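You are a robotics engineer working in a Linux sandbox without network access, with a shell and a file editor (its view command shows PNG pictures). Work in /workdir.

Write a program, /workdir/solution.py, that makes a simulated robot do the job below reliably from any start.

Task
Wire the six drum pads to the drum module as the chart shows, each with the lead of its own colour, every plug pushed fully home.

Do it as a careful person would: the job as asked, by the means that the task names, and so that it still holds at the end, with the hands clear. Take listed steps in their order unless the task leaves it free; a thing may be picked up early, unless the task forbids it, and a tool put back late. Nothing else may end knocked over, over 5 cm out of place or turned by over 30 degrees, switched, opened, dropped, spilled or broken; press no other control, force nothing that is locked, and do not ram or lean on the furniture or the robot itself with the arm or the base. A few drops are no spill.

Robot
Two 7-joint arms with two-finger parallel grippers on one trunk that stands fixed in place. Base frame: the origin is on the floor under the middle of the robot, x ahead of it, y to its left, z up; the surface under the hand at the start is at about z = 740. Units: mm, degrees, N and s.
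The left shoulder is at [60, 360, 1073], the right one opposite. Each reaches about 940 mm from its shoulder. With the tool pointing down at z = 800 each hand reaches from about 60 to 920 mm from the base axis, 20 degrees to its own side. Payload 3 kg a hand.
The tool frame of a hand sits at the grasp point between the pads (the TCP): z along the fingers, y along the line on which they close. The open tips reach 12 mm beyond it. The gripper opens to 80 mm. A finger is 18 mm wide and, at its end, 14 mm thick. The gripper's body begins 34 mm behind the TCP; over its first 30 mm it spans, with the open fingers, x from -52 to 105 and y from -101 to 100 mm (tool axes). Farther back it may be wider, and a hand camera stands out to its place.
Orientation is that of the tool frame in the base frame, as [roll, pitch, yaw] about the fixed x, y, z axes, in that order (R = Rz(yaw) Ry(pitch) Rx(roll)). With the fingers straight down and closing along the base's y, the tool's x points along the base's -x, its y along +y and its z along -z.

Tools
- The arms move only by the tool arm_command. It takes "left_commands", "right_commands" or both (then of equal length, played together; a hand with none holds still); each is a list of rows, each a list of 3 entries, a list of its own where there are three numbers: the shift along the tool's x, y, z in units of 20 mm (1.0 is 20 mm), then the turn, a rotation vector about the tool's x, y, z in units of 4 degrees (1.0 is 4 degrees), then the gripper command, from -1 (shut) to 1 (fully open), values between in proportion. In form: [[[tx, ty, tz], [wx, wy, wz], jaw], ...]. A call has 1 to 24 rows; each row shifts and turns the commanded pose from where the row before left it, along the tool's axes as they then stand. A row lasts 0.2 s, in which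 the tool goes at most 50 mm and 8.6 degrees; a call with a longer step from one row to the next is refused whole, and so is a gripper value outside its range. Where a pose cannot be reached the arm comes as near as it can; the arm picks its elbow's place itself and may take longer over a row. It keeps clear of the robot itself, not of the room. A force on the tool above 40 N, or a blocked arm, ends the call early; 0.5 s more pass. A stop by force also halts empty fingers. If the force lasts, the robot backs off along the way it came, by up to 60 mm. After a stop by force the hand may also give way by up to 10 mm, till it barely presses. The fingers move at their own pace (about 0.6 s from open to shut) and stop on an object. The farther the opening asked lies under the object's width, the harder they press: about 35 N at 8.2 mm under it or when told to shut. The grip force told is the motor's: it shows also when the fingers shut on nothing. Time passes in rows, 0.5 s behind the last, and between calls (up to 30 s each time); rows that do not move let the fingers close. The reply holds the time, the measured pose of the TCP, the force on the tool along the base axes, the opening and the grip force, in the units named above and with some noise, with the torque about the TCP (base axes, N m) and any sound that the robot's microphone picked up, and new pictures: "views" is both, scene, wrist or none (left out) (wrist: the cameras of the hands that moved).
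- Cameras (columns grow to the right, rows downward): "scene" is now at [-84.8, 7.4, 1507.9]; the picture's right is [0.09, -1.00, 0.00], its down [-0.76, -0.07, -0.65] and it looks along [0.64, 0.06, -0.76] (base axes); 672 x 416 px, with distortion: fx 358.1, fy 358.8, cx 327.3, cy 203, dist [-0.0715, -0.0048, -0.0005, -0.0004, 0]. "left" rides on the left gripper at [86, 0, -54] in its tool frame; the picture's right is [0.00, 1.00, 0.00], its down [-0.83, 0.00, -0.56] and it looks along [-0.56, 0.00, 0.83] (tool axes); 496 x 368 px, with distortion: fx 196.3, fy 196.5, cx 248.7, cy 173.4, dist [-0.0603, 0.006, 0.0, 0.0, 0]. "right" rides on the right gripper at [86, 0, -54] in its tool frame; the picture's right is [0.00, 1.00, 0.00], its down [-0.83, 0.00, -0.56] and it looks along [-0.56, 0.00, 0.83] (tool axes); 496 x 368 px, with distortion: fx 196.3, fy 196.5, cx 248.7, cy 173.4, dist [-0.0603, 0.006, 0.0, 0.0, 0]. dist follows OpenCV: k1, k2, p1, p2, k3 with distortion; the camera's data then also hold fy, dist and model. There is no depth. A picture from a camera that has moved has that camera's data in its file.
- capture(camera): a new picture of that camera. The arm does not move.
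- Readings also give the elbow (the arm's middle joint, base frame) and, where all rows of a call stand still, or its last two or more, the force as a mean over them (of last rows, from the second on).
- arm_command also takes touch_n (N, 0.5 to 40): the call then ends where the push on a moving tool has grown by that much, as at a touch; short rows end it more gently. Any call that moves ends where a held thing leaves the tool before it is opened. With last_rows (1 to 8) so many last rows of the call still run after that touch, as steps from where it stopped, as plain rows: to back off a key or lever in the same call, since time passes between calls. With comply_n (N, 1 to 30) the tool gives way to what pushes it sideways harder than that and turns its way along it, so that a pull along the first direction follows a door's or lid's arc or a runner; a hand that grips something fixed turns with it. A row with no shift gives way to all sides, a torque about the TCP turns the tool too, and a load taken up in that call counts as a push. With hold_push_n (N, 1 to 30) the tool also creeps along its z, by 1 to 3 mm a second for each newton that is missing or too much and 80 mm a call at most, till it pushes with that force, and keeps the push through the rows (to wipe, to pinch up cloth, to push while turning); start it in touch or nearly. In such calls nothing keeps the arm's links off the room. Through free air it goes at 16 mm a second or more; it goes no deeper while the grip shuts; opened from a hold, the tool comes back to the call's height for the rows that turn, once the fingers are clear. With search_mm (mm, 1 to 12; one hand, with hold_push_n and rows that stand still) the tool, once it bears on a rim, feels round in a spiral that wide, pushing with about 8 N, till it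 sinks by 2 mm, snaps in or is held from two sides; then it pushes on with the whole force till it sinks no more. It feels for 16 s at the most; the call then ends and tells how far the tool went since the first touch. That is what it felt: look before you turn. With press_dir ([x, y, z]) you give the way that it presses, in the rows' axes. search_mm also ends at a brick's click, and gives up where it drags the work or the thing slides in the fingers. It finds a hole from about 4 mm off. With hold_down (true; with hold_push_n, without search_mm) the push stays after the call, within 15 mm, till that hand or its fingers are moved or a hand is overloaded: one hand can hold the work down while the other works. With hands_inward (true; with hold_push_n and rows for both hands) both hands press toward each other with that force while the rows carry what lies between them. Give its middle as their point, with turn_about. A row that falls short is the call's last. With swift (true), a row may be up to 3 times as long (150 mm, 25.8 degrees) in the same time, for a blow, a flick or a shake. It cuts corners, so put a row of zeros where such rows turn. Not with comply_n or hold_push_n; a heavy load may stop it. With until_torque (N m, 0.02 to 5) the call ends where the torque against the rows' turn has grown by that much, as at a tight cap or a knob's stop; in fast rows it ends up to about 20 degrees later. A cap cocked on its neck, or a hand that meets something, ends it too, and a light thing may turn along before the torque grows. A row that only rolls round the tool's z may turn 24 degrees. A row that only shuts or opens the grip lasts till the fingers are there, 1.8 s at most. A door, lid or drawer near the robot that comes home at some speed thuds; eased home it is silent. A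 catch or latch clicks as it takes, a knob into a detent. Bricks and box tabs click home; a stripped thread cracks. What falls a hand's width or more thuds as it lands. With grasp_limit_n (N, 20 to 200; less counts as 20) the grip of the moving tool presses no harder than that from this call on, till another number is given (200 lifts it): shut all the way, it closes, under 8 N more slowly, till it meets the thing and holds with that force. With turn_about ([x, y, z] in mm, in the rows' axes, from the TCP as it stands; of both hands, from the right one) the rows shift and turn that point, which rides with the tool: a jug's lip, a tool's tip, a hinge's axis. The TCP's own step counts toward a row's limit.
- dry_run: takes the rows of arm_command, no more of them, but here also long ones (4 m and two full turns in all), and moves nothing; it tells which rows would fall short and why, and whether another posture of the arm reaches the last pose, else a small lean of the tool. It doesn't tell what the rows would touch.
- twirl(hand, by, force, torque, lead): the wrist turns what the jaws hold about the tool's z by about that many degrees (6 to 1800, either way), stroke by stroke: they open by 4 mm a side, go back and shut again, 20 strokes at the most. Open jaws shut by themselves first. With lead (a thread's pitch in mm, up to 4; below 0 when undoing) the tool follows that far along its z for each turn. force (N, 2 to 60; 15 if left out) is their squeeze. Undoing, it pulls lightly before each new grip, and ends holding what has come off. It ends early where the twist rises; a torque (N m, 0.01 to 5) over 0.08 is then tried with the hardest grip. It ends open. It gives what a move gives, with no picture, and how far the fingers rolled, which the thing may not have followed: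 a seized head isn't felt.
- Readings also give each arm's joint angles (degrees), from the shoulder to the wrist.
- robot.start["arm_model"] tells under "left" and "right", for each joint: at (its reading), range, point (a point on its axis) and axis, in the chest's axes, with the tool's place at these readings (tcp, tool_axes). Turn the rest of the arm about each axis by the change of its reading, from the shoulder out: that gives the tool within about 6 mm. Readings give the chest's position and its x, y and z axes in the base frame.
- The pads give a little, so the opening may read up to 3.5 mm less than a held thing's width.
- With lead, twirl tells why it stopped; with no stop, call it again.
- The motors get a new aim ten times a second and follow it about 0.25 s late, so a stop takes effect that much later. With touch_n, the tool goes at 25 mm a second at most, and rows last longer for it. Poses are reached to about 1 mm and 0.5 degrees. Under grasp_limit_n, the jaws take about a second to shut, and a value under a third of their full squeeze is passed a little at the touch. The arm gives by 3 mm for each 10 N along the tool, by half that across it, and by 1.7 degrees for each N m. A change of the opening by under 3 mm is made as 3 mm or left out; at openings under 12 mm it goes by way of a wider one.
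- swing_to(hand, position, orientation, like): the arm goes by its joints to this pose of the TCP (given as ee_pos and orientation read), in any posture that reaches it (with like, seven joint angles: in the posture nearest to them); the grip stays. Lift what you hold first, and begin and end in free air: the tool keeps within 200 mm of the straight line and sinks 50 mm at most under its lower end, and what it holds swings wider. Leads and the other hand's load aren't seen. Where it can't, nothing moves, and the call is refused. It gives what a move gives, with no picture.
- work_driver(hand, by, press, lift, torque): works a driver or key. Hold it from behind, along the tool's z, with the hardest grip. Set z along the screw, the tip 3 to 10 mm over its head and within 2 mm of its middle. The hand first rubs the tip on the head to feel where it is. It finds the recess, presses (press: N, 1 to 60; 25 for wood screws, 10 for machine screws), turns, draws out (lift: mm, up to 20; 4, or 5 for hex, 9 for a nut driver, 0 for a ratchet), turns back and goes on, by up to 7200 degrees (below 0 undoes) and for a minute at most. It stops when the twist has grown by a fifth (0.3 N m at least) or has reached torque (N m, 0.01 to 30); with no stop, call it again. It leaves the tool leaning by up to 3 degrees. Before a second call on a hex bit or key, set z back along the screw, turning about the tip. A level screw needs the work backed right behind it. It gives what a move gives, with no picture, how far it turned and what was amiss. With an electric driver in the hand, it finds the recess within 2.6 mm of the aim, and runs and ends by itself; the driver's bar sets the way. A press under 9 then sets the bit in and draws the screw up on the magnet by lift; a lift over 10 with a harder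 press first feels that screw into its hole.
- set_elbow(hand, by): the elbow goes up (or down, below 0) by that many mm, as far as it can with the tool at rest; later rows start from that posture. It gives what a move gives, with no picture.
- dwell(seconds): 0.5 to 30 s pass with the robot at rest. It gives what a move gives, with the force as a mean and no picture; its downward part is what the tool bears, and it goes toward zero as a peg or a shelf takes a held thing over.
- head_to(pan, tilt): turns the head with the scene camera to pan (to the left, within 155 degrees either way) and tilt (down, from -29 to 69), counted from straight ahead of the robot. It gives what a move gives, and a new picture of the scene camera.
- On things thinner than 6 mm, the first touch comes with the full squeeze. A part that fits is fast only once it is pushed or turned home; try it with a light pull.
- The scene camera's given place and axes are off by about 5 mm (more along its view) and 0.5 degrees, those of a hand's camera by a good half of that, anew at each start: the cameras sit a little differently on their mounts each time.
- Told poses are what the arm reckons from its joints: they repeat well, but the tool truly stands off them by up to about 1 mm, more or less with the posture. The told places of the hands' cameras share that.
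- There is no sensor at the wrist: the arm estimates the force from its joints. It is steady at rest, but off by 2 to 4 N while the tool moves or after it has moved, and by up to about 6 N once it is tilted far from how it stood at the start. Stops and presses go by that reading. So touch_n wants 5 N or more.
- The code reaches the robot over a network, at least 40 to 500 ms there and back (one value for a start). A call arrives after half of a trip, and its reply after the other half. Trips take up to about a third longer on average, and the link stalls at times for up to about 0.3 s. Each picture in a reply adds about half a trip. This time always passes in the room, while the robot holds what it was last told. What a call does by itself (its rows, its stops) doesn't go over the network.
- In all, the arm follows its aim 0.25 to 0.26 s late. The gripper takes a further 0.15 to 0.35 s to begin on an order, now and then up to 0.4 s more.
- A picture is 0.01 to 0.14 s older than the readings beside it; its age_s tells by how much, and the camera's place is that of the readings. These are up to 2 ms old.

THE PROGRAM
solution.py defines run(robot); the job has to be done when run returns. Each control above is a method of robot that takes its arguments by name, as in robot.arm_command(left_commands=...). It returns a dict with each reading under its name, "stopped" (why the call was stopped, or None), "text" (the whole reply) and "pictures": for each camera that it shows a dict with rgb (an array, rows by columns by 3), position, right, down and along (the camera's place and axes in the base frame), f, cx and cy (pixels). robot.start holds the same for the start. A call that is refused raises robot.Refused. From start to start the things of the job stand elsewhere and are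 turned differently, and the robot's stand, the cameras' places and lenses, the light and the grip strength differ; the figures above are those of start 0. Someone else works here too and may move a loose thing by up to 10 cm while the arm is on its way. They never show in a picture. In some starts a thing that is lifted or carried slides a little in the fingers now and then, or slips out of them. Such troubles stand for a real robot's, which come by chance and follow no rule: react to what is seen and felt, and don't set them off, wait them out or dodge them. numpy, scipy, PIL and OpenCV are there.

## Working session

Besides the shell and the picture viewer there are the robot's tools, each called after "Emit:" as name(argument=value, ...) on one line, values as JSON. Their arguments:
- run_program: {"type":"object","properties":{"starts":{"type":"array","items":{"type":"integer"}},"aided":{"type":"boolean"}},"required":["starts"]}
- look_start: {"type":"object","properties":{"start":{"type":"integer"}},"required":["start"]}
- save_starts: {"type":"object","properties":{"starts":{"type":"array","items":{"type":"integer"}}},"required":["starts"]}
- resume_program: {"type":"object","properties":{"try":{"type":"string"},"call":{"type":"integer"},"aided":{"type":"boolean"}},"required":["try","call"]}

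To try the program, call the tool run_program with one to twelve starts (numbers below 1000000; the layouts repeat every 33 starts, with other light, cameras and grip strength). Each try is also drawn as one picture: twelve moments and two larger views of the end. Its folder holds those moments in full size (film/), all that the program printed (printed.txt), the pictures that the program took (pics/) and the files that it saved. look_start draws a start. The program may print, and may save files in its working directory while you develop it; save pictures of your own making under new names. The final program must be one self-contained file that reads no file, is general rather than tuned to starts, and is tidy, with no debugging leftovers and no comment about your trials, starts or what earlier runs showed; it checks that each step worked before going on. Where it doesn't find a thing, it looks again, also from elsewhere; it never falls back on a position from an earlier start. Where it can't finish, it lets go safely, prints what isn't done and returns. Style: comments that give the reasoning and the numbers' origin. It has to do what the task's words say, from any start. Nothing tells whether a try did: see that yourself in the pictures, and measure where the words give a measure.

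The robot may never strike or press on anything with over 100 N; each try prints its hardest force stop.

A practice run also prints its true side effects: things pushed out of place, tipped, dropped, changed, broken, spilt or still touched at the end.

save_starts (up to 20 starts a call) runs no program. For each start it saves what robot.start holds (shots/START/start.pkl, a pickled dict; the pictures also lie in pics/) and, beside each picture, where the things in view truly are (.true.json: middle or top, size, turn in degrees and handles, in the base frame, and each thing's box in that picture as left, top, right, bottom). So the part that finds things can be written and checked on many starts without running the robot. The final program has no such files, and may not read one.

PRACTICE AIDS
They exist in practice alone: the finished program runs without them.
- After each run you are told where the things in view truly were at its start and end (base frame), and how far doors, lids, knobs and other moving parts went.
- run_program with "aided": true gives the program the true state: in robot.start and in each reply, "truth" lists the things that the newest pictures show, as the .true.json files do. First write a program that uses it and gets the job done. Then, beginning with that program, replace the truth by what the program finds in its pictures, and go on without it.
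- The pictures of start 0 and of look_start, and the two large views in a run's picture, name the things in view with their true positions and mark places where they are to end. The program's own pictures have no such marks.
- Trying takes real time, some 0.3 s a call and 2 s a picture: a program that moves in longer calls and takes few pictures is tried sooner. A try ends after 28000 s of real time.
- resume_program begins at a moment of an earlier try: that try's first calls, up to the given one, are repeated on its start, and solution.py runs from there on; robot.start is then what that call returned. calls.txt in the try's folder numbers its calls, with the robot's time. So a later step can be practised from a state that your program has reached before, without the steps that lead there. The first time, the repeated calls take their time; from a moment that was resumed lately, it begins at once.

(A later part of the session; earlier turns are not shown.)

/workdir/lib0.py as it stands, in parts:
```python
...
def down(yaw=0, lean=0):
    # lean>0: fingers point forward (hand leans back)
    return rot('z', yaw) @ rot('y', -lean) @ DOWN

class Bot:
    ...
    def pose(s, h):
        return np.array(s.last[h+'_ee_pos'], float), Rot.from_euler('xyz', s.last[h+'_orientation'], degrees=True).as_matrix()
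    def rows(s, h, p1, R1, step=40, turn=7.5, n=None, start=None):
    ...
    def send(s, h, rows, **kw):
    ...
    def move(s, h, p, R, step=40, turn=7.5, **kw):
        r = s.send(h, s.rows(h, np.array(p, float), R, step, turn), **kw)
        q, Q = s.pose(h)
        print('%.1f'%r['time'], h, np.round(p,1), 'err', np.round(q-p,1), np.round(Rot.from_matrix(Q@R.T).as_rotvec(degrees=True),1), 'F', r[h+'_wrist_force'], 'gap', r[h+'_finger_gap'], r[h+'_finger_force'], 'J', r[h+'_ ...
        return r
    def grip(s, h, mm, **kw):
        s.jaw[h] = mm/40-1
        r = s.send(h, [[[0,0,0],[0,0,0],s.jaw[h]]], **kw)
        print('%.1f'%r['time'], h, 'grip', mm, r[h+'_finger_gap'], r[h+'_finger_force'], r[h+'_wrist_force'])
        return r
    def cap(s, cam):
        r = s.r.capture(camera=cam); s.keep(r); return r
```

Emit:
run_program(starts=[0], aided=true)

```text
start 0: the program ran to its end; ended at 34 s after 20 calls; force stops 0; side effects: yellow lead a is still touched; picture: runs/007_start0/film.png
truly, at the start (base frame, mm): red lead middle [564.0, 294.0, 743.0]; red plug middle [537.0, 114.0, 747.0], turned 158.0 degrees; red plug middle [579.0, 113.0, 747.0], turned 171.0 degrees; white lead middle [395.0, 317.0, 743.0]; white plug middle [374.0, 136.0, 747.0], turned 7.0 degrees; white plug middle [416.0, 136.0, 747.0], turned 175.0 degrees; green lead middle [500.0, 415.0, 743.0]; green plug middle [451.0, 250.0, 747.0], turned -24.0 degrees; green plug middle [489.0, 232.0, 747.0], turned 151.0 degrees; yellow lead middle [406.0, -218.0, 744.0]; yellow plug middle [358.0, -43.0, 747.0], turned 174.0 degrees; yellow plug middle [404.0, -36.0, 747.0], turned 14.0 degrees; blue lead middle [525.0, -238.0, 743.0]; blue plug middle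 [545.0, -58.0, 747.0], turned -6.0 degrees; blue plug middle [586.0, -67.0, 747.0], turned 164.0 degrees; orange lead middle [450.0, -203.0, 743.0]
truly, at the end (base frame, mm): red lead middle [564.0, 294.0, 743.0]; red plug middle [537.0, 114.0, 747.0], turned 158.0 degrees; red plug middle [579.0, 113.0, 747.0], turned 171.0 degrees; white lead middle [395.0, 317.0, 743.0]; white plug middle [374.0, 136.0, 747.0], turned 7.0 degrees; white plug middle [416.0, 136.0, 747.0], turned 175.0 degrees; green lead middle [500.0, 415.0, 743.0]; green plug middle [451.0, 250.0, 747.0], turned -24.0 degrees; green plug middle [489.0, 232.0, 747.0], turned 151.0 degrees; yellow lead middle [445.0, -191.0, 749.0]; yellow plug middle [571.0, -85.0, 772.0], turned 77.0 degrees; yellow plug middle [401.0, -24.0, 747.0], turned 34.0 degrees; blue lead middle [498.0, -139.0, 744.0]; blue plug middle [561.0, 7.0, 747.0], turned -37.0 degrees; blue plug middle [484.0, 48.0, 747.0], turned 6.0 degrees; orange lead middle [449.0, -202.0, 743.0]
9.0, -20.0, 747.0], [481.0, 13.0, 747.0]], 'top_z': 749.0}
    {'name': 'blue plug', 'centre': [561.0, 7.0, 747.0], 'yaw': -37.0, 'tilt': 90, 'foot_top_z': [740.0, 755.0]}
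    {'name': 'blue plug', 'centre': [484.0, 48.0, 747.0], 'yaw': 6.0, 'tilt': 90, 'foot_top_z': [740.0, 755.0]}
20.3 right grip 28 27.8 0.0 [2.0, 2.2, -1.1]
23.8 right [358.5 -55.  850. ] err [-0.2  0.3 -0.3] [ 0.5  0.1 -0.3] F [-0.2, -0.3, -0.4] gap 27.8 0.0 J [1.3, 7.1, 42.6, 154.8, 6.7, 14.5, -55.6]
24.9 right [358.5 -55.  775. ] err [-0.4 -0.3  0.3] [-0.2 -0.   0.1] F [-0.3, -1.5, -0.9] gap 27.8 0.0 J [19.3, 21.7, 19.9, 151.8, -14.7, 3.4, -40.9]
26.5 right [358.5 -55.  754.5] err [-0.4 -0.2  0.5] [-0.2 -0.   0.1] F [0.0, 1.3, 0.5] gap 27.8 0.2 J [23.6, 25.5, 15.4, 150.4, -15.9, 0.5, -39.9]
27.7 right grip 0 13.0 35.0 [-0.1, 1.2, 0.8]
29.2 right [358.5 -55.  830. ] err [ 0.5 -0.7 -0.1] [0.2 0.3 0. ] F [0.3, 1.5, -2.5] gap 13.0 35.0 J [2.5, 11.9, 38.9, 154.2, -3.9, 11.6, -48.7]
    {'name': 'yellow lead', 'centre': [408.0, -214.0, 762.0], 'corners': [[413.0, -342.0, 743.0], [439.0, -335.0, 742.0], [412.0, -70.0, 747.0], [360.0, -78.0, 822.0]], 'top_z': 822.0}
    {'name': 'yellow plug', 'centre': [358.0, -43.0, 822.0], 'yaw': 166.0, 'tilt': 91, 'foot_top_z': [814.0, 831.0]}
    {'name': 'yellow plug', 'centre': [405.0, -36.0, 747.0], 'yaw': -169.0, 'tilt': 90, 'foot_top_z': [740.0, 755.0]}
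32.4 right [540 -86 830] err [0.  0.4 0.6] [-0.  -0.5 -0.1] F [-0.7, -1.8, -1.1] gap 13.0 35.1 J [34.6, 22.5, -4.7, 131.4, -7.9, 18.9, 37.8]
    {'name': 'yellow lead', 'centre': [441.0, -191.0, 761.0], 'corners': [[435.0, -314.0, 742.0], [517.0, -85.0, 822.0], [410.0, -58.0, 747.0], [409.0, -310.0, 742.0]], 'top_z': 822.0}
    {'name': 'yellow plug', 'centre': [552.0, -85.0, 823.0], 'yaw': 67.0, 'tilt': 91, 'foot_top_z': [815.0, 832.0]}
    {'name': 'yellow plug', 'centre': [401.0, -24.0, 747.0], 'yaw': 50.0, 'tilt': 90, 'foot_top_z': [740.0, 754.0]}
33.7 right [560 -86 780] err [-0.6  0.6  0. ] [-0.1 -0.   0.1] F [0.7, -1.8, 0.8] gap 13.0 34.2 J [32.9, 31.7, -4.0, 126.0, -7.1, 15.6, 36.3]
    {'name': 'yellow lead', 'centre': [445.0, -191.0, 749.0], 'corners': [[435.0, -314.0, 742.0], [536.0, -85.0, 772.0], [410.0, -58.0, 747.0], [408.0, -310.0, 743.0]], 'top_z': 772.0}
    {'name': 'yellow plug', 'centre': [571.0, -85.0, 772.0], 'yaw': 76.0, 'tilt': 91, 'foot_top_z': [764.0, 781.0]}
    {'name': 'yellow plug', 'centre': [401.0, -24.0, 747.0], 'yaw': 34.0, 'tilt': 90, 'foot_top_z': [740.0, 754.0]}
```

```bash
cd /workdir; cat > sheet.py <<'EOF'
import pickle, cv2, numpy as np, sys, glob
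d=sorted(glob.glob('runs/*'))[-1] if len(sys.argv)<2 or sys.argv[1]=='-' else glob.glob('runs/'+sys.argv[1]+'*')[0]
L=pickle.load(open(d+'/log.pkl','rb'))
ims=[]
for i,r in enumerate(L):
    for k,p in r['pictures'].items():
        im=p['rgb'][::-1,::-1,::-1][30:330] if k!='scene' else p['rgb'][30:330,90:586,::-1]
        im=im.copy(); cv2.putText(im,'%d t=%.0f'%(len(ims),r.get('time',0)),(5,20),0,0.6,(0,0,255),2); ims.append(im)
print(d,len(ims))
if len(sys.argv)>2: ims=[ims[i] for i in eval(sys.argv[2])]
while len(ims)%3: ims.append(ims[0]*0)
cv2.imwrite('v/a.png', np.vstack([np.hstack(ims[i:i+3]) for i in range(0,len(ims),3)]))
EOF
python3 sheet.py
```

```text
runs/007_start0 18
```

View /workdir/v/a.png

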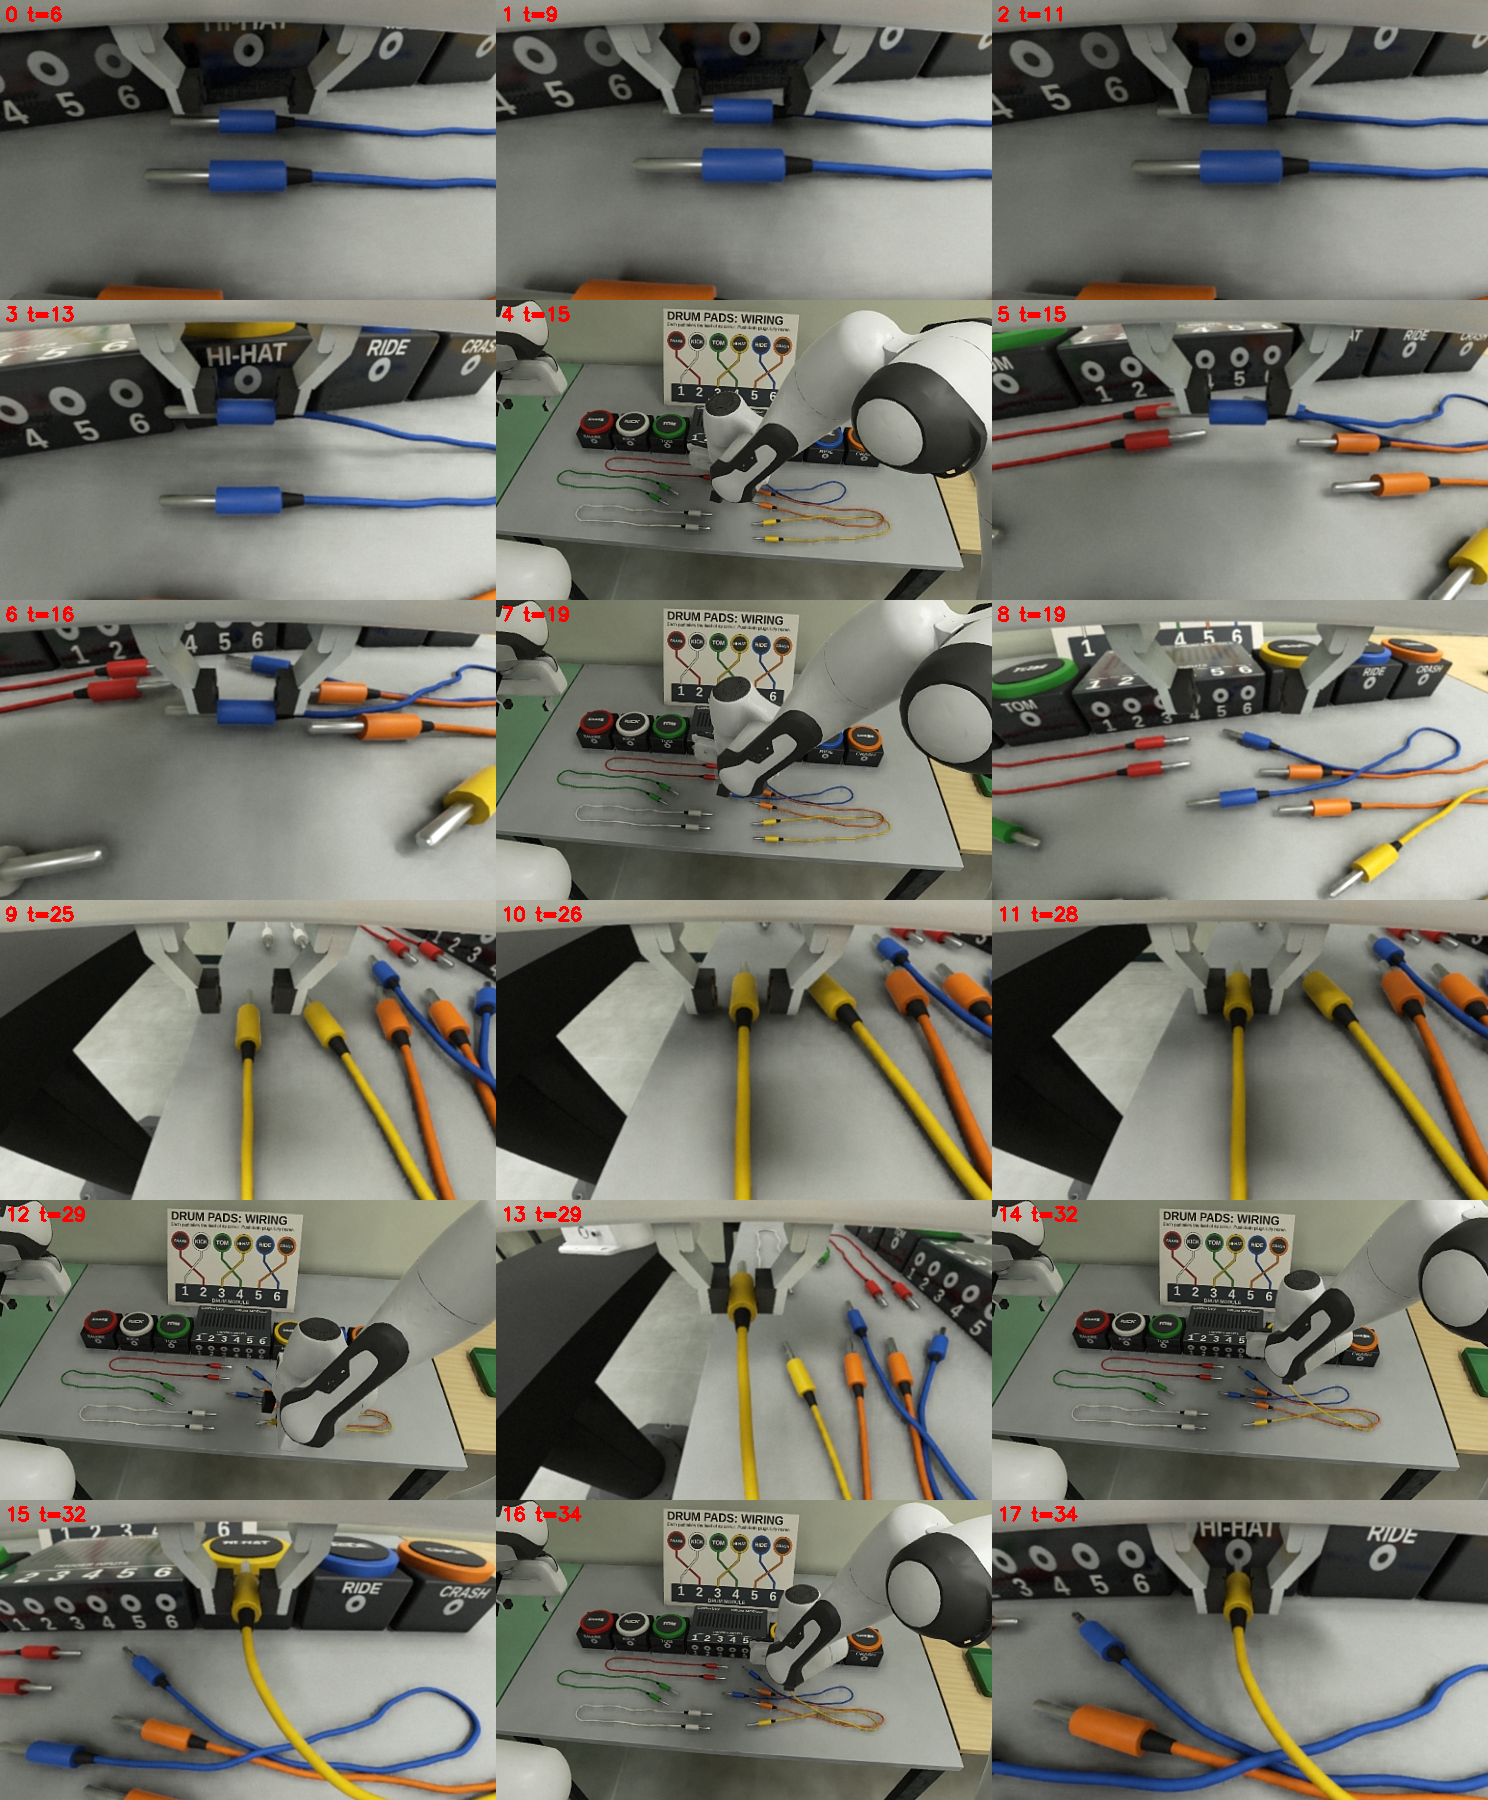

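```bash
cd /workdir; head -22 runs/007_start0/printed.txt | cut -c1-200; cat > ex4.py <<'EOF'
def still(b,h,n=3,**kw):
    r=b.send(h,[[[0,0,0],[0,0,0],b.jaw[h]]]*n,**kw); print('still',r['time'],r[h+'_ee_pos'],r[h+'_wrist_force'],r[h+'_finger_gap'],r[h+'_finger_force']); return r
def truth(r,col):
    for t in r.get('truth',[]):
        if col in t['name']: print('   ',{k:v for k,v in t.items() if k not in('box','size')})
def extra(r):
    print('   ',[l for l in r['text'].split('\n') if not l.startswith(('left','right_','chest','head','time','right joints'))], [k for k in r if not k.startswith(('left','right'))])
def run(robot):
    b = Bot(robot); h='right'; b.jaw[h]=-1
    R=down(0,8)
    b.move(h,[570,-86,780],R,step=3,views='wrist')
    for x in [574,578,582,586,590,593,596,598,600,602,604,606,608]:
        r=b.send(h,b.rows(h,np.array([x,-86,780.]),R,n=3)+[[[0,0,0],[0,0,0],-1]]*3)
        print(x,r[h+'_ee_pos'],r[h+'_orientation'],r[h+'_wrist_force'],r[h+'_torque'],r[h+'_finger_gap']); extra(r)
        if r[h+'_wrist_force'][0]<-28 or r['stopped']: break
    r=b.cap('right'); truth(r,'yellow')
    b.grip(h,24,views='wrist')
    r=b.move(h,[590,-86,850],R,step=20,views='both'); truth(r,'yellow')
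    r=b.move(h,[630,-86,880],down(0,-10),step=20,views='both'); truth(r,'yellow')
    r=b.move(h,[500,-400,1000],down(0,0),views='both'); truth(r,'yellow')
EOF
cat lib0.py ex4.py > solution.py
```

```text
1.6 left [ 450  480 1050] err [-0.6  0.3 -0.6] [-0.2  0.  -0. ] F [0.0, -3.4, 0.6] gap 80.0 0.1 J [-7.3, -23.3, -9.5, 145.9, -4.2, 57.2, -13.9]
2.7 right grip 46 46.1 0.0 [-1.0, -0.4, -0.4]
4.5 right [581.8 -75.3 830. ] err [ 0.  -0.7 -0.2] [ 0.2  0.1 -0.3] F [0.5, -1.6, 0.6] gap 46.1 0.1 J [29.9, 27.4, -1.2, 122.5, -15.0, 23.4, 55.8]
5.5 right [581.8 -75.3 770. ] err [0.  0.4 0.6] [-0.2 -0.1  0.3] F [1.9, 0.1, 1.0] gap 46.1 0.1 J [31.6, 35.6, -3.2, 120.1, -16.9, 17.7, 57.9]
STOP stopped in row 15 (right hand): the force on the tool changed by as much as was asked; the commanded pose now lies on the row's line, as far along as the tool got
9.0 right [581.8 -75.3 758. ] err [0.3 0.1 5. ] [-0.3 -0.   0.2] F [0.8, -0.4, 1.7] gap 46.1 0.2 J [31.8, 36.7, -3.4, 119.8, -17.0, 17.0, 58.0]
9.8 right [582.1 -75.2 763.3] err [-0.1 -0.2 -0.1] [ 0.2  0.1 -0.3] F [0.1, 0.3, 0.6] gap 46.1 0.1 J [31.4, 36.6, -3.1, 119.9, -16.6, 16.8, 58.1]
11.0 right grip 24 31.0 27.7 [0.0, 0.2, 2.5]
12.6 right [581.8 -75.3 790. ] err [ 0.1 -0.  -0.7] [ 0.2 -0.  -0.3] F [-0.5, -0.7, -1.5] gap 31.0 27.6 J [31.0, 32.9, -2.5, 121.2, -16.0, 19.2, 57.3]
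14.8 right [500  60 800] err [-0.7 -0.2  0.2] [0.2 0.1 0.1] F [-1.0, -0.9, 0.1] gap 31.0 27.8 J [46.6, 33.2, -2.5, 117.3, -16.5, 24.9, 72.4]
    {'name': 'blue lead', 'centre': [508.0, -126.0, 750.0], 'corners': [[503.0, -235.0, 742.0], [549.0, -241.0, 742.0], [496.0, 34.0, 783.0], [496.0, 34.0, 783.0]], 'top_z': 783.0}
    {'name': 'blue plug', 'centre': [561.0, 7.0, 747.0], 'yaw': -38.0, 'tilt': 90, 'foot_top_z': [740.0, 755.0]}
    {'name': 'blue plug', 'centre': [503.0, 69.0, 784.0], 'yaw': 111.0, 'tilt': 92, 'foot_top_z': [775.0, 792.0]}
16.4 right [480  40 766] err [ 0.1 -0.6 -0.2] [-0.2 -0.1  0.2] F [-0.4, 1.4, 0.3] gap 31.0 28.1 J [48.3, 34.9, -4.6, 121.7, -18.5, 19.1, 74.9]
    {'name': 'blue lead', 'centre': [500.0, -137.0, 744.0], 'corners': [[505.0, -257.0, 742.0], [539.0, -255.0, 742.0], [539.0, -20.0, 747.0], [477.0, 14.0, 749.0]], 'top_z': 749.0}
    {'name': 'blue plug', 'centre': [561.0, 7.0, 747.0], 'yaw': -37.0, 'tilt': 90, 'foot_top_z': [740.0, 755.0]}
    {'name': 'blue plug', 'centre': [484.0, 48.0, 750.0], 'yaw': 114.0, 'tilt': 91, 'foot_top_z': [741.0, 758.0]}
17.4 right grip 46 45.8 0.0 [-0.7, 1.9, 0.5]
19.0 right [480  40 850] err [-0.2  0.   0.1] [-0.2 -0.1  0.2] F [2.0, 1.8, -1.6] gap 45.8 0.0 J [47.0, 23.4, -2.7, 124.4, -16.3, 27.9, 71.7]
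    {'name': 'blue lead', 'centre': [498.0, -139.0, 744.0], 'corners': [[502.0, -263.0, 742.0], [532.0, -259.0, 742.0], [539.0, -20.0, 747.0], [481.0, 13.0, 747.0]], 'top_z': 749.0}
    {'name': 'blue plug', 'centre': [561.0, 7.0, 747.0], 'yaw': -37.0, 'tilt': 90, 'foot_top_z': [740.0, 755.0]}
    {'name': 'blue plug', 'centre': [484.0, 48.0, 747.0], 'yaw': 6.0, 'tilt': 90, 'foot_top_z': [740.0, 755.0]}
```

Emit:
resume_program(try="runs/007_start0", call=20, aided=true)

```text
start 0: the program ran to its end; ended at 65 s after 19 calls; force stops 0; side effects: none; picture: runs/008_start0/film.png
truly, at the start (base frame, mm): red lead middle [564.0, 294.0, 743.0]; red plug middle [537.0, 114.0, 747.0], turned 158.0 degrees; red plug middle [579.0, 113.0, 747.0], turned 171.0 degrees; white lead middle [395.0, 317.0, 743.0]; white plug middle [374.0, 136.0, 747.0], turned 7.0 degrees; white plug middle [416.0, 136.0, 747.0], turned 175.0 degrees; green lead middle [500.0, 415.0, 743.0]; green plug middle [451.0, 250.0, 747.0], turned -24.0 degrees; green plug middle [489.0, 232.0, 747.0], turned 151.0 degrees; yellow lead middle [406.0, -218.0, 744.0]; yellow plug middle [358.0, -43.0, 747.0], turned 174.0 degrees; yellow plug middle [404.0, -36.0, 747.0], turned 14.0 degrees; blue lead middle [525.0, -238.0, 743.0]; blue plug middle [545.0, -58.0, 747.0], turned -6.0 degrees; blue plug middle [586.0, -67.0, 747.0], turned 164.0 degrees; orange lead middle [450.0, -203.0, 743.0]
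truly, at the end (base frame, mm): red lead middle [564.0, 294.0, 743.0]; red plug middle [537.0, 114.0, 747.0], turned 158.0 degrees; red plug middle [579.0, 113.0, 747.0], turned 171.0 degrees; white lead middle [395.0, 317.0, 743.0]; white plug middle [374.0, 136.0, 747.0], turned 7.0 degrees; white plug middle [416.0, 136.0, 747.0], turned 175.0 degrees; green lead middle [500.0, 415.0, 743.0]; green plug middle [451.0, 250.0, 747.0], turned -24.0 degrees; green plug middle [489.0, 232.0, 747.0], turned 151.0 degrees; yellow lead middle [456.0, -190.0, 751.0]; yellow plug middle [600.0, -86.0, 776.0], turned 88.0 degrees; yellow plug middle [401.0, -24.0, 747.0], turned -166.0 degrees; blue lead middle [498.0, -139.0, 744.0]; blue plug middle [561.0, 7.0, 747.0], turned -37.0 degrees; blue plug middle [484.0, 48.0, 747.0], turned 6.0 degrees; orange lead middle [450.0, -202.0, 743.0]
180.0] [1.5, 8.8, -2.5] [-0.01, 0.04, 0.02] 13.0
    [] ['stopped', 'text', 'time', 'chest position', 'chest axes', 'head pan, tilt', 'truth', 'pictures']
608 [605.3, -86.0, 780.5] [-179.7, 8.0, 180.0] [-5.3, 7.0, 1.1] [-0.06, 0.02, -0.04] 13.0
    [] ['stopped', 'text', 'time', 'chest position', 'chest axes', 'head pan, tilt', 'truth', 'pictures']
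    {'name': 'yellow lead', 'centre': [456.0, -190.0, 751.0], 'corners': [[440.0, -309.0, 742.0], [565.0, -86.0, 777.0], [410.0, -58.0, 747.0], [413.0, -307.0, 743.0]], 'top_z': 777.0}
    {'name': 'yellow plug', 'centre': [600.0, -86.0, 776.0], 'yaw': 95.0, 'tilt': 89, 'foot_top_z': [768.0, 785.0]}
    {'name': 'yellow plug', 'centre': [401.0, -24.0, 747.0], 'yaw': -166.0, 'tilt': 90, 'foot_top_z': [740.0, 755.0]}
59.9 right grip 24 24.1 0.0 [1.1, 0.5, 0.8]
61.3 right [590 -86 850] err [ 2.6 -2.8 -0.1] [ 0.3 -0.1 -0.6] F [0.0, -1.5, -0.7] gap 24.1 0.0 J [29.9, 25.1, -2.7, 122.4, -5.7, 25.3, 33.1]
    {'name': 'yellow lead', 'centre': [456.0, -190.0, 751.0], 'corners': [[440.0, -309.0, 742.0], [565.0, -86.0, 775.0], [410.0, -58.0, 747.0], [413.0, -307.0, 743.0]], 'top_z': 775.0}
    {'name': 'yellow plug', 'centre': [600.0, -86.0, 776.0], 'yaw': 88.0, 'tilt': 91, 'foot_top_z': [767.0, 784.0]}
    {'name': 'yellow plug', 'centre': [401.0, -24.0, 747.0], 'yaw': -166.0, 'tilt': 90, 'foot_top_z': [740.0, 755.0]}
62.6 right [630 -86 880] err [-0.3  0.1  0.1] [-0.1 -0.   0.2] F [-0.6, -1.8, -0.4] gap 24.1 0.1 J [22.5, 32.4, 2.5, 100.0, 3.3, 56.8, 22.5]
    {'name': 'yellow lead', 'centre': [456.0, -190.0, 751.0], 'corners': [[440.0, -309.0, 742.0], [565.0, -86.0, 775.0], [410.0, -58.0, 747.0], [413.0, -307.0, 743.0]], 'top_z': 775.0}
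    {'name': 'yellow plug', 'centre': [600.0, -86.0, 776.0], 'yaw': 88.0, 'tilt': 91, 'foot_top_z': [767.0, 784.0]}
    {'name': 'yellow plug', 'centre': [401.0, -24.0, 747.0], 'yaw': -166.0, 'tilt': 90, 'foot_top_z': [740.0, 755.0]}
65.3 right [ 500 -400 1000] err [-0.2  0.8 -0.3] [ 0.1 -0.  -0.3] F [-0.7, 0.7, -1.5] gap 24.1 0.0 J [5.3, -12.9, -10.5, 144.2, -2.9, 48.6, -2.7]
    {'name': 'yellow lead', 'centre': [456.0, -190.0, 751.0], 'corners': [[440.0, -309.0, 742.0], [565.0, -86.0, 775.0], [410.0, -58.0, 747.0], [413.0, -307.0, 743.0]], 'top_z': 775.0}
    {'name': 'yellow plug', 'centre': [600.0, -86.0, 776.0], 'yaw': 88.0, 'tilt': 91, 'foot_top_z': [767.0, 784.0]}
    {'name': 'yellow plug', 'centre': [401.0, -24.0, 747.0], 'yaw': -166.0, 'tilt': 90, 'foot_top_z': [740.0, 755.0]}
```

```bash
cd /workdir; python3 sheet.py; d=$(ls -d runs/* | tail -1); cut -c1-260 $d/printed.txt | head -40
```

```text
runs/008_start0 9
35.2 right [570 -86 780] err [ 0.6 -1.1 -0.2] [-0.1  0.1  0.1] F [-1.0, -2.0, 0.2] gap 13.0 35.0 J [31.9, 32.6, -3.6, 124.1, -6.8, 16.7, 35.3]
574 [571.6, -85.4, 779.6] [-179.7, 7.8, -179.9] [-8.5, -4.0, 1.0] [0.48, -0.24, -0.14] 13.0
    [] ['stopped', 'text', 'time', 'chest position', 'chest axes', 'head pan, tilt', 'truth', 'pictures']
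578 [572.1, -85.5, 778.5] [179.8, 7.3, -180.0] [-23.4, -3.7, 0.7] [0.27, -0.19, -0.21] 13.0
    [] ['stopped', 'text', 'time', 'chest position', 'chest axes', 'head pan, tilt', 'truth', 'pictures']
582 [588.0, -85.7, 780.9] [179.8, 8.3, 179.8] [-9.5, -0.4, -0.7] [0.15, -0.28, -0.13] 13.3
    [] ['stopped', 'text', 'time', 'chest position', 'chest axes', 'head pan, tilt', 'truth', 'pictures']
586 [588.0, -85.8, 781.0] [-179.8, 8.3, -180.0] [-2.8, 1.7, -0.3] [0.19, -0.26, -0.12] 13.3
    [] ['stopped', 'text', 'time', 'chest position', 'chest axes', 'head pan, tilt', 'truth', 'pictures']
590 [588.0, -86.0, 781.1] [179.6, 8.1, -179.8] [-9.4, 2.3, 3.1] [0.17, -0.29, -0.02] 13.3
    [] ['stopped', 'text', 'time', 'chest position', 'chest axes', 'head pan, tilt', 'truth', 'pictures']
593 [588.3, -85.7, 780.7] [-179.7, 7.8, -179.9] [-23.1, -0.6, 9.0] [0.08, -0.42, 0.0] 13.3
    [] ['stopped', 'text', 'time', 'chest position', 'chest axes', 'head pan, tilt', 'truth', 'pictures']
596 [595.1, -85.6, 778.4] [-180.0, 7.6, -179.8] [-24.0, 2.3, 5.0] [-0.14, -0.12, -0.04] 13.0
    [] ['stopped', 'text', 'time', 'chest position', 'chest axes', 'head pan, tilt', 'truth', 'pictures']
598 [596.8, -85.4, 778.1] [-179.8, 7.8, -179.9] [-24.5, 2.7, 2.3] [-0.01, -0.12, -0.03] 13.0
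    [] ['stopped', 'text', 'time', 'chest position', 'chest axes', 'head pan, tilt', 'truth', 'pictures']
600 [605.4, -86.0, 780.0] [179.6, 8.5, 179.9] [-4.4, 6.2, -1.7] [0.28, 0.14, 0.02] 13.0
    [] ['stopped', 'text', 'time', 'chest position', 'chest axes', 'head pan, tilt', 'truth', 'pictures']
602 [605.4, -86.0, 780.2] [180.0, 8.4, 179.9] [3.2, 7.9, -4.1] [0.25, 0.1, 0.06] 13.0
    [] ['stopped', 'text', 'time', 'chest position', 'chest axes', 'head pan, tilt', 'truth', 'pictures']
604 [605.1, -86.0, 780.5] [179.8, 7.9, -180.0] [4.5, 5.6, -2.3] [0.07, 0.07, -0.04] 13.0
    [] ['stopped', 'text', 'time', 'chest position', 'chest axes', 'head pan, tilt', 'truth', 'pictures']
606 [605.0, -86.0, 780.5] [-179.8, 8.0, 180.0] [1.5, 8.8, -2.5] [-0.01, 0.04, 0.02] 13.0
    [] ['stopped', 'text', 'time', 'chest position', 'chest axes', 'head pan, tilt', 'truth', 'pictures']
608 [605.3, -86.0, 780.5] [-179.7, 8.0, 180.0] [-5.3, 7.0, 1.1] [-0.06, 0.02, -0.04] 13.0
    [] ['stopped', 'text', 'time', 'chest position', 'chest axes', 'head pan, tilt', 'truth', 'pictures']
    {'name': 'yellow lead', 'centre': [456.0, -190.0, 751.0], 'corners': [[440.0, -309.0, 742.0], [565.0, -86.0, 777.0], [410.0, -58.0, 747.0], [413.0, -307.0, 743.0]], 'top_z': 777.0}
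    {'name': 'yellow plug', 'centre': [600.0, -86.0, 776.0], 'yaw': 95.0, 'tilt': 89, 'foot_top_z': [768.0, 785.0]}
    {'name': 'yellow plug', 'centre': [401.0, -24.0, 747.0], 'yaw': -166.0, 'tilt': 90, 'foot_top_z': [740.0, 755.0]}
59.9 right grip 24 24.1 0.0 [1.1, 0.5, 0.8]
61.3 right [590 -86 850] err [ 2.6 -2.8 -0.1] [ 0.3 -0.1 -0.6] F [0.0, -1.5, -0.7] gap 24.1 0.0 J [29.9, 25.1, -2.7, 122.4, -5.7, 25.3, 33.1]
    {'name': 'yellow lead', 'centre': [456.0, -190.0, 751.0], 'corners': [[440.0, -309.0, 742.0], [565.0, -86.0, 775.0], [410.0, -58.0, 747.0], [413.0, -307.0, 743.0]], 'top_z': 775.0}
    {'name': 'yellow plug', 'centre': [600.0, -86.0, 776.0], 'yaw': 88.0, 'tilt': 91, 'foot_top_z': [767.0, 784.0]}
    {'name': 'yellow plug', 'centre': [401.0, -24.0, 747.0], 'yaw': -166.0, 'tilt': 90, 'foot_top_z': [740.0, 755.0]}
62.6 right [630 -86 880] err [-0.3  0.1  0.1] [-0.1 -0.   0.2] F [-0.6, -1.8, -0.4] gap 24.1 0.1 J [22.5, 32.4, 2.5, 100.0, 3.3, 56.8, 22.5]
    {'name': 'yellow lead', 'centre': [456.0, -190.0, 751.0], 'corners': [[440.0, -309.0, 742.0], [565.0, -86.0, 775.0], [410.0, -58.0, 747.0], [413.0, -307.0, 743.0]], 'top_z': 775.0}
    {'name': 'yellow plug', 'centre': [600.0, -86.0, 776.0], 'yaw': 88.0, 'tilt': 91, 'foot_top_z': [767.0, 784.0]}
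    {'name': 'yellow plug', 'centre': [401.0, -24.0, 747.0], 'yaw': -166.0, 'tilt': 90, 'foot_top_z': [740.0, 755.0]}
65.3 right [ 500 -400 1000] err [-0.2  0.8 -0.3] [ 0.1 -0.  -0.3] F [-0.7, 0.7, -1.5] gap 24.1 0.0 J [5.3, -12.9, -10.5, 144.2, -2.9, 48.6, -2.7]
```

View /workdir/v/a.png

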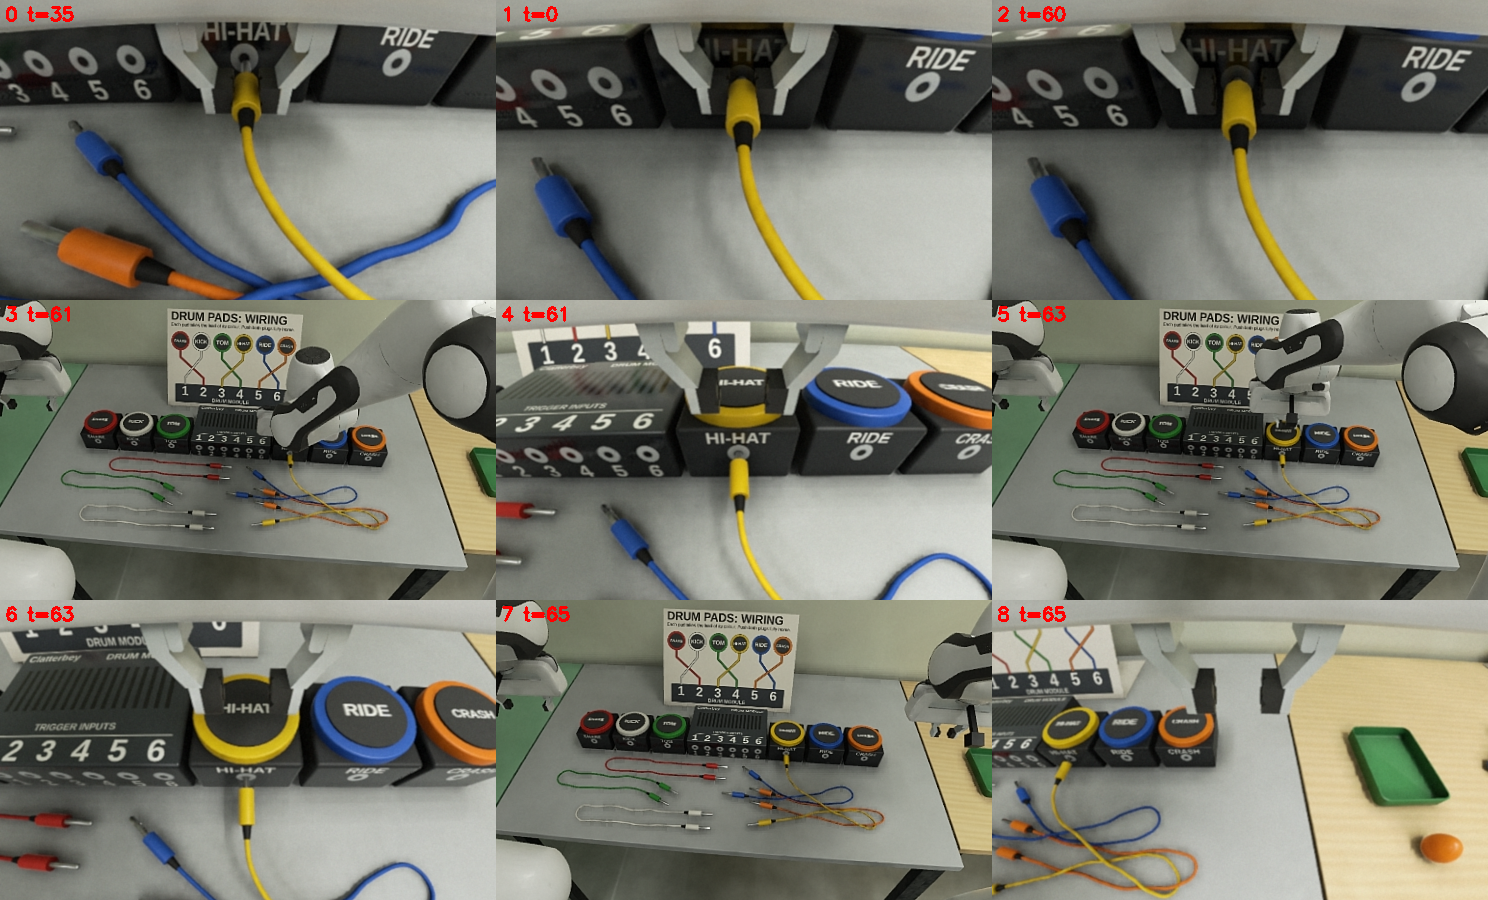

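```bash
cd /workdir; cat > ex4.py <<'EOF'
def truth(r,col):
    for t in r.get('truth',[]):
        if col in t['name']: print('   ',{k:v for k,v in t.items() if k not in('box','size')})
def extra(r):
    print('   ',[l for l in r['text'].split('\n') if not l.startswith(('left','right_','chest','head','time','right joints'))], [k for k in r if not k.startswith(('left','right','chest','head','text','stopped','time','truth','pictures'))])
def rel(b,h,d,n=1,still=3,**kw):
    R=b.pose(h)[1]
    r=b.send(h,[[(R.T@np.array(d,float)/n/20).tolist(),[0,0,0],b.jaw[h]]]*n+[[[0,0,0],[0,0,0],b.jaw[h]]]*still,**kw)
    print(d,r[h+'_ee_pos'],r[h+'_orientation'],r[h+'_wrist_force'],r[h+'_torque'],r[h+'_finger_gap'],r[h+'_finger_force']); extra(r)
    return r
def run(robot):
    b = Bot(robot); h='right'; b.jaw[h]=-1
    R=down(0,8)
    b.move(h,[566,-86,783.5],R,step=3)
    r=b.move(h,[566,-86,783.5],R,step=3,views='wrist'); truth(r,'yellow plug')
    for i in range(24):
        r=rel(b,h,[2,0,0],2)
        if r[h+'_wrist_force'][0]<-20 or r['stopped']: break
    r=b.cap('right'); truth(r,'yellow plug')
    for i in range(3): r=rel(b,h,[1,0,0],2)
    r=b.cap('right'); truth(r,'yellow plug')
    for i in range(10): r=rel(b,h,[-1.5,0,0],2)
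    r=b.cap('right'); truth(r,'yellow plug')
EOF
cat lib0.py ex4.py > solution.py
```

```text
(no output)
```

Emit:
resume_program(try="runs/007_start0", call=20, aided=true)

```text
start 0: the program ran to its end; ended at 91 s after 40 calls; force stops 0; side effects: yellow lead a is still touched; picture: runs/009_start0/film.png
truly, at the start (base frame, mm): red lead middle [564.0, 294.0, 743.0]; red plug middle [537.0, 114.0, 747.0], turned 158.0 degrees; red plug middle [579.0, 113.0, 747.0], turned 171.0 degrees; white lead middle [395.0, 317.0, 743.0]; white plug middle [374.0, 136.0, 747.0], turned 7.0 degrees; white plug middle [416.0, 136.0, 747.0], turned 175.0 degrees; green lead middle [500.0, 415.0, 743.0]; green plug middle [451.0, 250.0, 747.0], turned -24.0 degrees; green plug middle [489.0, 232.0, 747.0], turned 151.0 degrees; yellow lead middle [406.0, -218.0, 744.0]; yellow plug middle [358.0, -43.0, 747.0], turned 174.0 degrees; yellow plug middle [404.0, -36.0, 747.0], turned 14.0 degrees; blue lead middle [525.0, -238.0, 743.0]; blue plug middle [545.0, -58.0, 747.0], turned -6.0 degrees; blue plug middle [586.0, -67.0, 747.0], turned 164.0 degrees; orange lead middle [450.0, -203.0, 743.0]
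truly, at the end (base frame, mm): red lead middle [564.0, 294.0, 743.0]; red plug middle [537.0, 114.0, 747.0], turned 158.0 degrees; red plug middle [579.0, 113.0, 747.0], turned 171.0 degrees; white lead middle [395.0, 317.0, 743.0]; white plug middle [374.0, 136.0, 747.0], turned 7.0 degrees; white plug middle [416.0, 136.0, 747.0], turned 175.0 degrees; green lead middle [500.0, 415.0, 743.0]; green plug middle [451.0, 250.0, 747.0], turned -24.0 degrees; green plug middle [489.0, 232.0, 747.0], turned 151.0 degrees; yellow lead middle [462.0, -188.0, 752.0]; yellow plug middle [613.0, -85.0, 776.0], turned 103.0 degrees; yellow plug middle [401.0, -24.0, 747.0], turned -166.0 degrees; blue lead middle [498.0, -139.0, 744.0]; blue plug middle [561.0, 7.0, 747.0], turned -37.0 degrees; blue plug middle [484.0, 48.0, 747.0], turned 6.0 degrees; orange lead middle [452.0, -202.0, 744.0]
3, 783.9] [-179.7, 7.5, -179.8] [-11.6, -0.6, 1.3] [0.24, -0.19, -0.27] 13.0 34.8
    [] []
[2, 0, 0] [601.3, -85.3, 783.9] [-180.0, 7.5, 179.9] [-20.0, -2.2, 3.4] [0.26, -0.22, -0.23] 13.0 34.7
    [] []
[2, 0, 0] [601.4, -85.2, 783.8] [-180.0, 7.4, 179.9] [-22.5, -3.5, 4.2] [0.28, -0.17, -0.25] 13.0 35.7
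    [] []
    {'name': 'yellow plug', 'centre': [613.0, -85.0, 776.0], 'yaw': 91.0, 'tilt': 90, 'foot_top_z': [768.0, 784.0]}
    {'name': 'yellow plug', 'centre': [401.0, -24.0, 747.0], 'yaw': -166.0, 'tilt': 90, 'foot_top_z': [740.0, 755.0]}
[1, 0, 0] [601.5, -85.2, 783.8] [-179.9, 7.2, 179.9] [-25.0, -3.8, 3.1] [0.25, -0.16, -0.26] 13.0 35.3
    [] []
[1, 0, 0] [602.2, -85.4, 783.7] [-179.9, 7.0, 179.9] [-27.3, -5.5, 3.6] [0.26, 0.01, -0.31] 13.0 35.1
    [] []
[1, 0, 0] [603.3, -85.2, 783.8] [-179.9, 7.0, 179.8] [-27.7, -5.6, 3.4] [0.23, -0.02, -0.35] 13.0 35.1
    [] []
    {'name': 'yellow plug', 'centre': [613.0, -85.0, 776.0], 'yaw': 84.0, 'tilt': 90, 'foot_top_z': [768.0, 784.0]}
    {'name': 'yellow plug', 'centre': [401.0, -24.0, 747.0], 'yaw': -166.0, 'tilt': 90, 'foot_top_z': [740.0, 755.0]}
[-1.5, 0, 0] [603.3, -85.2, 783.8] [-179.9, 7.0, 179.8] [-25.0, -4.9, 2.8] [0.22, 0.01, -0.36] 13.0 34.8
    [] []
[-1.5, 0, 0] [603.3, -85.3, 783.8] [-180.0, 7.1, 179.8] [-19.0, -3.7, 1.0] [0.26, 0.04, -0.31] 13.0 35.1
    [] []
[-1.5, 0, 0] [603.2, -85.3, 783.8] [-180.0, 7.2, 179.8] [-16.1, -2.9, 0.1] [0.26, 0.04, -0.29] 13.0 34.4
    [] []
[-1.5, 0, 0] [603.2, -85.3, 783.7] [179.9, 7.3, 179.9] [-10.4, -1.3, -1.5] [0.25, 0.01, -0.26] 13.0 35.3
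    [] []
[-1.5, 0, 0] [603.2, -85.4, 783.7] [179.8, 7.4, 179.9] [-7.3, -0.6, -2.4] [0.27, 0.02, -0.25] 13.0 35.4
    [] []
[-1.5, 0, 0] [603.2, -85.4, 783.7] [179.9, 7.4, 179.9] [-5.3, -1.7, -2.9] [0.27, -0.06, -0.3] 13.0 35.5
    [] []
[-1.5, 0, 0] [603.1, -85.4, 783.9] [179.8, 7.6, 179.9] [-0.1, -0.5, -5.2] [0.25, -0.04, -0.26] 13.0 35.4
    [] []
[-1.5, 0, 0] [603.2, -85.6, 784.1] [179.8, 7.7, 179.9] [2.5, 0.0, -4.8] [0.19, -0.1, -0.24] 13.0 34.8
    [] []
[-1.5, 0, 0] [603.1, -85.6, 784.4] [179.7, 7.9, 179.9] [7.1, 1.3, -5.7] [0.18, -0.19, -0.19] 13.0 35.3
    [] []
[-1.5, 0, 0] [602.9, -85.7, 784.6] [179.6, 8.1, 179.9] [9.4, 2.3, -6.3] [0.15, -0.21, -0.19] 13.0 35.5
    [] []
    {'name': 'yellow plug', 'centre': [613.0, -85.0, 776.0], 'yaw': 103.0, 'tilt': 89, 'foot_top_z': [768.0, 785.0]}
    {'name': 'yellow plug', 'centre': [401.0, -24.0, 747.0], 'yaw': -166.0, 'tilt': 90, 'foot_top_z': [740.0, 755.0]}
```

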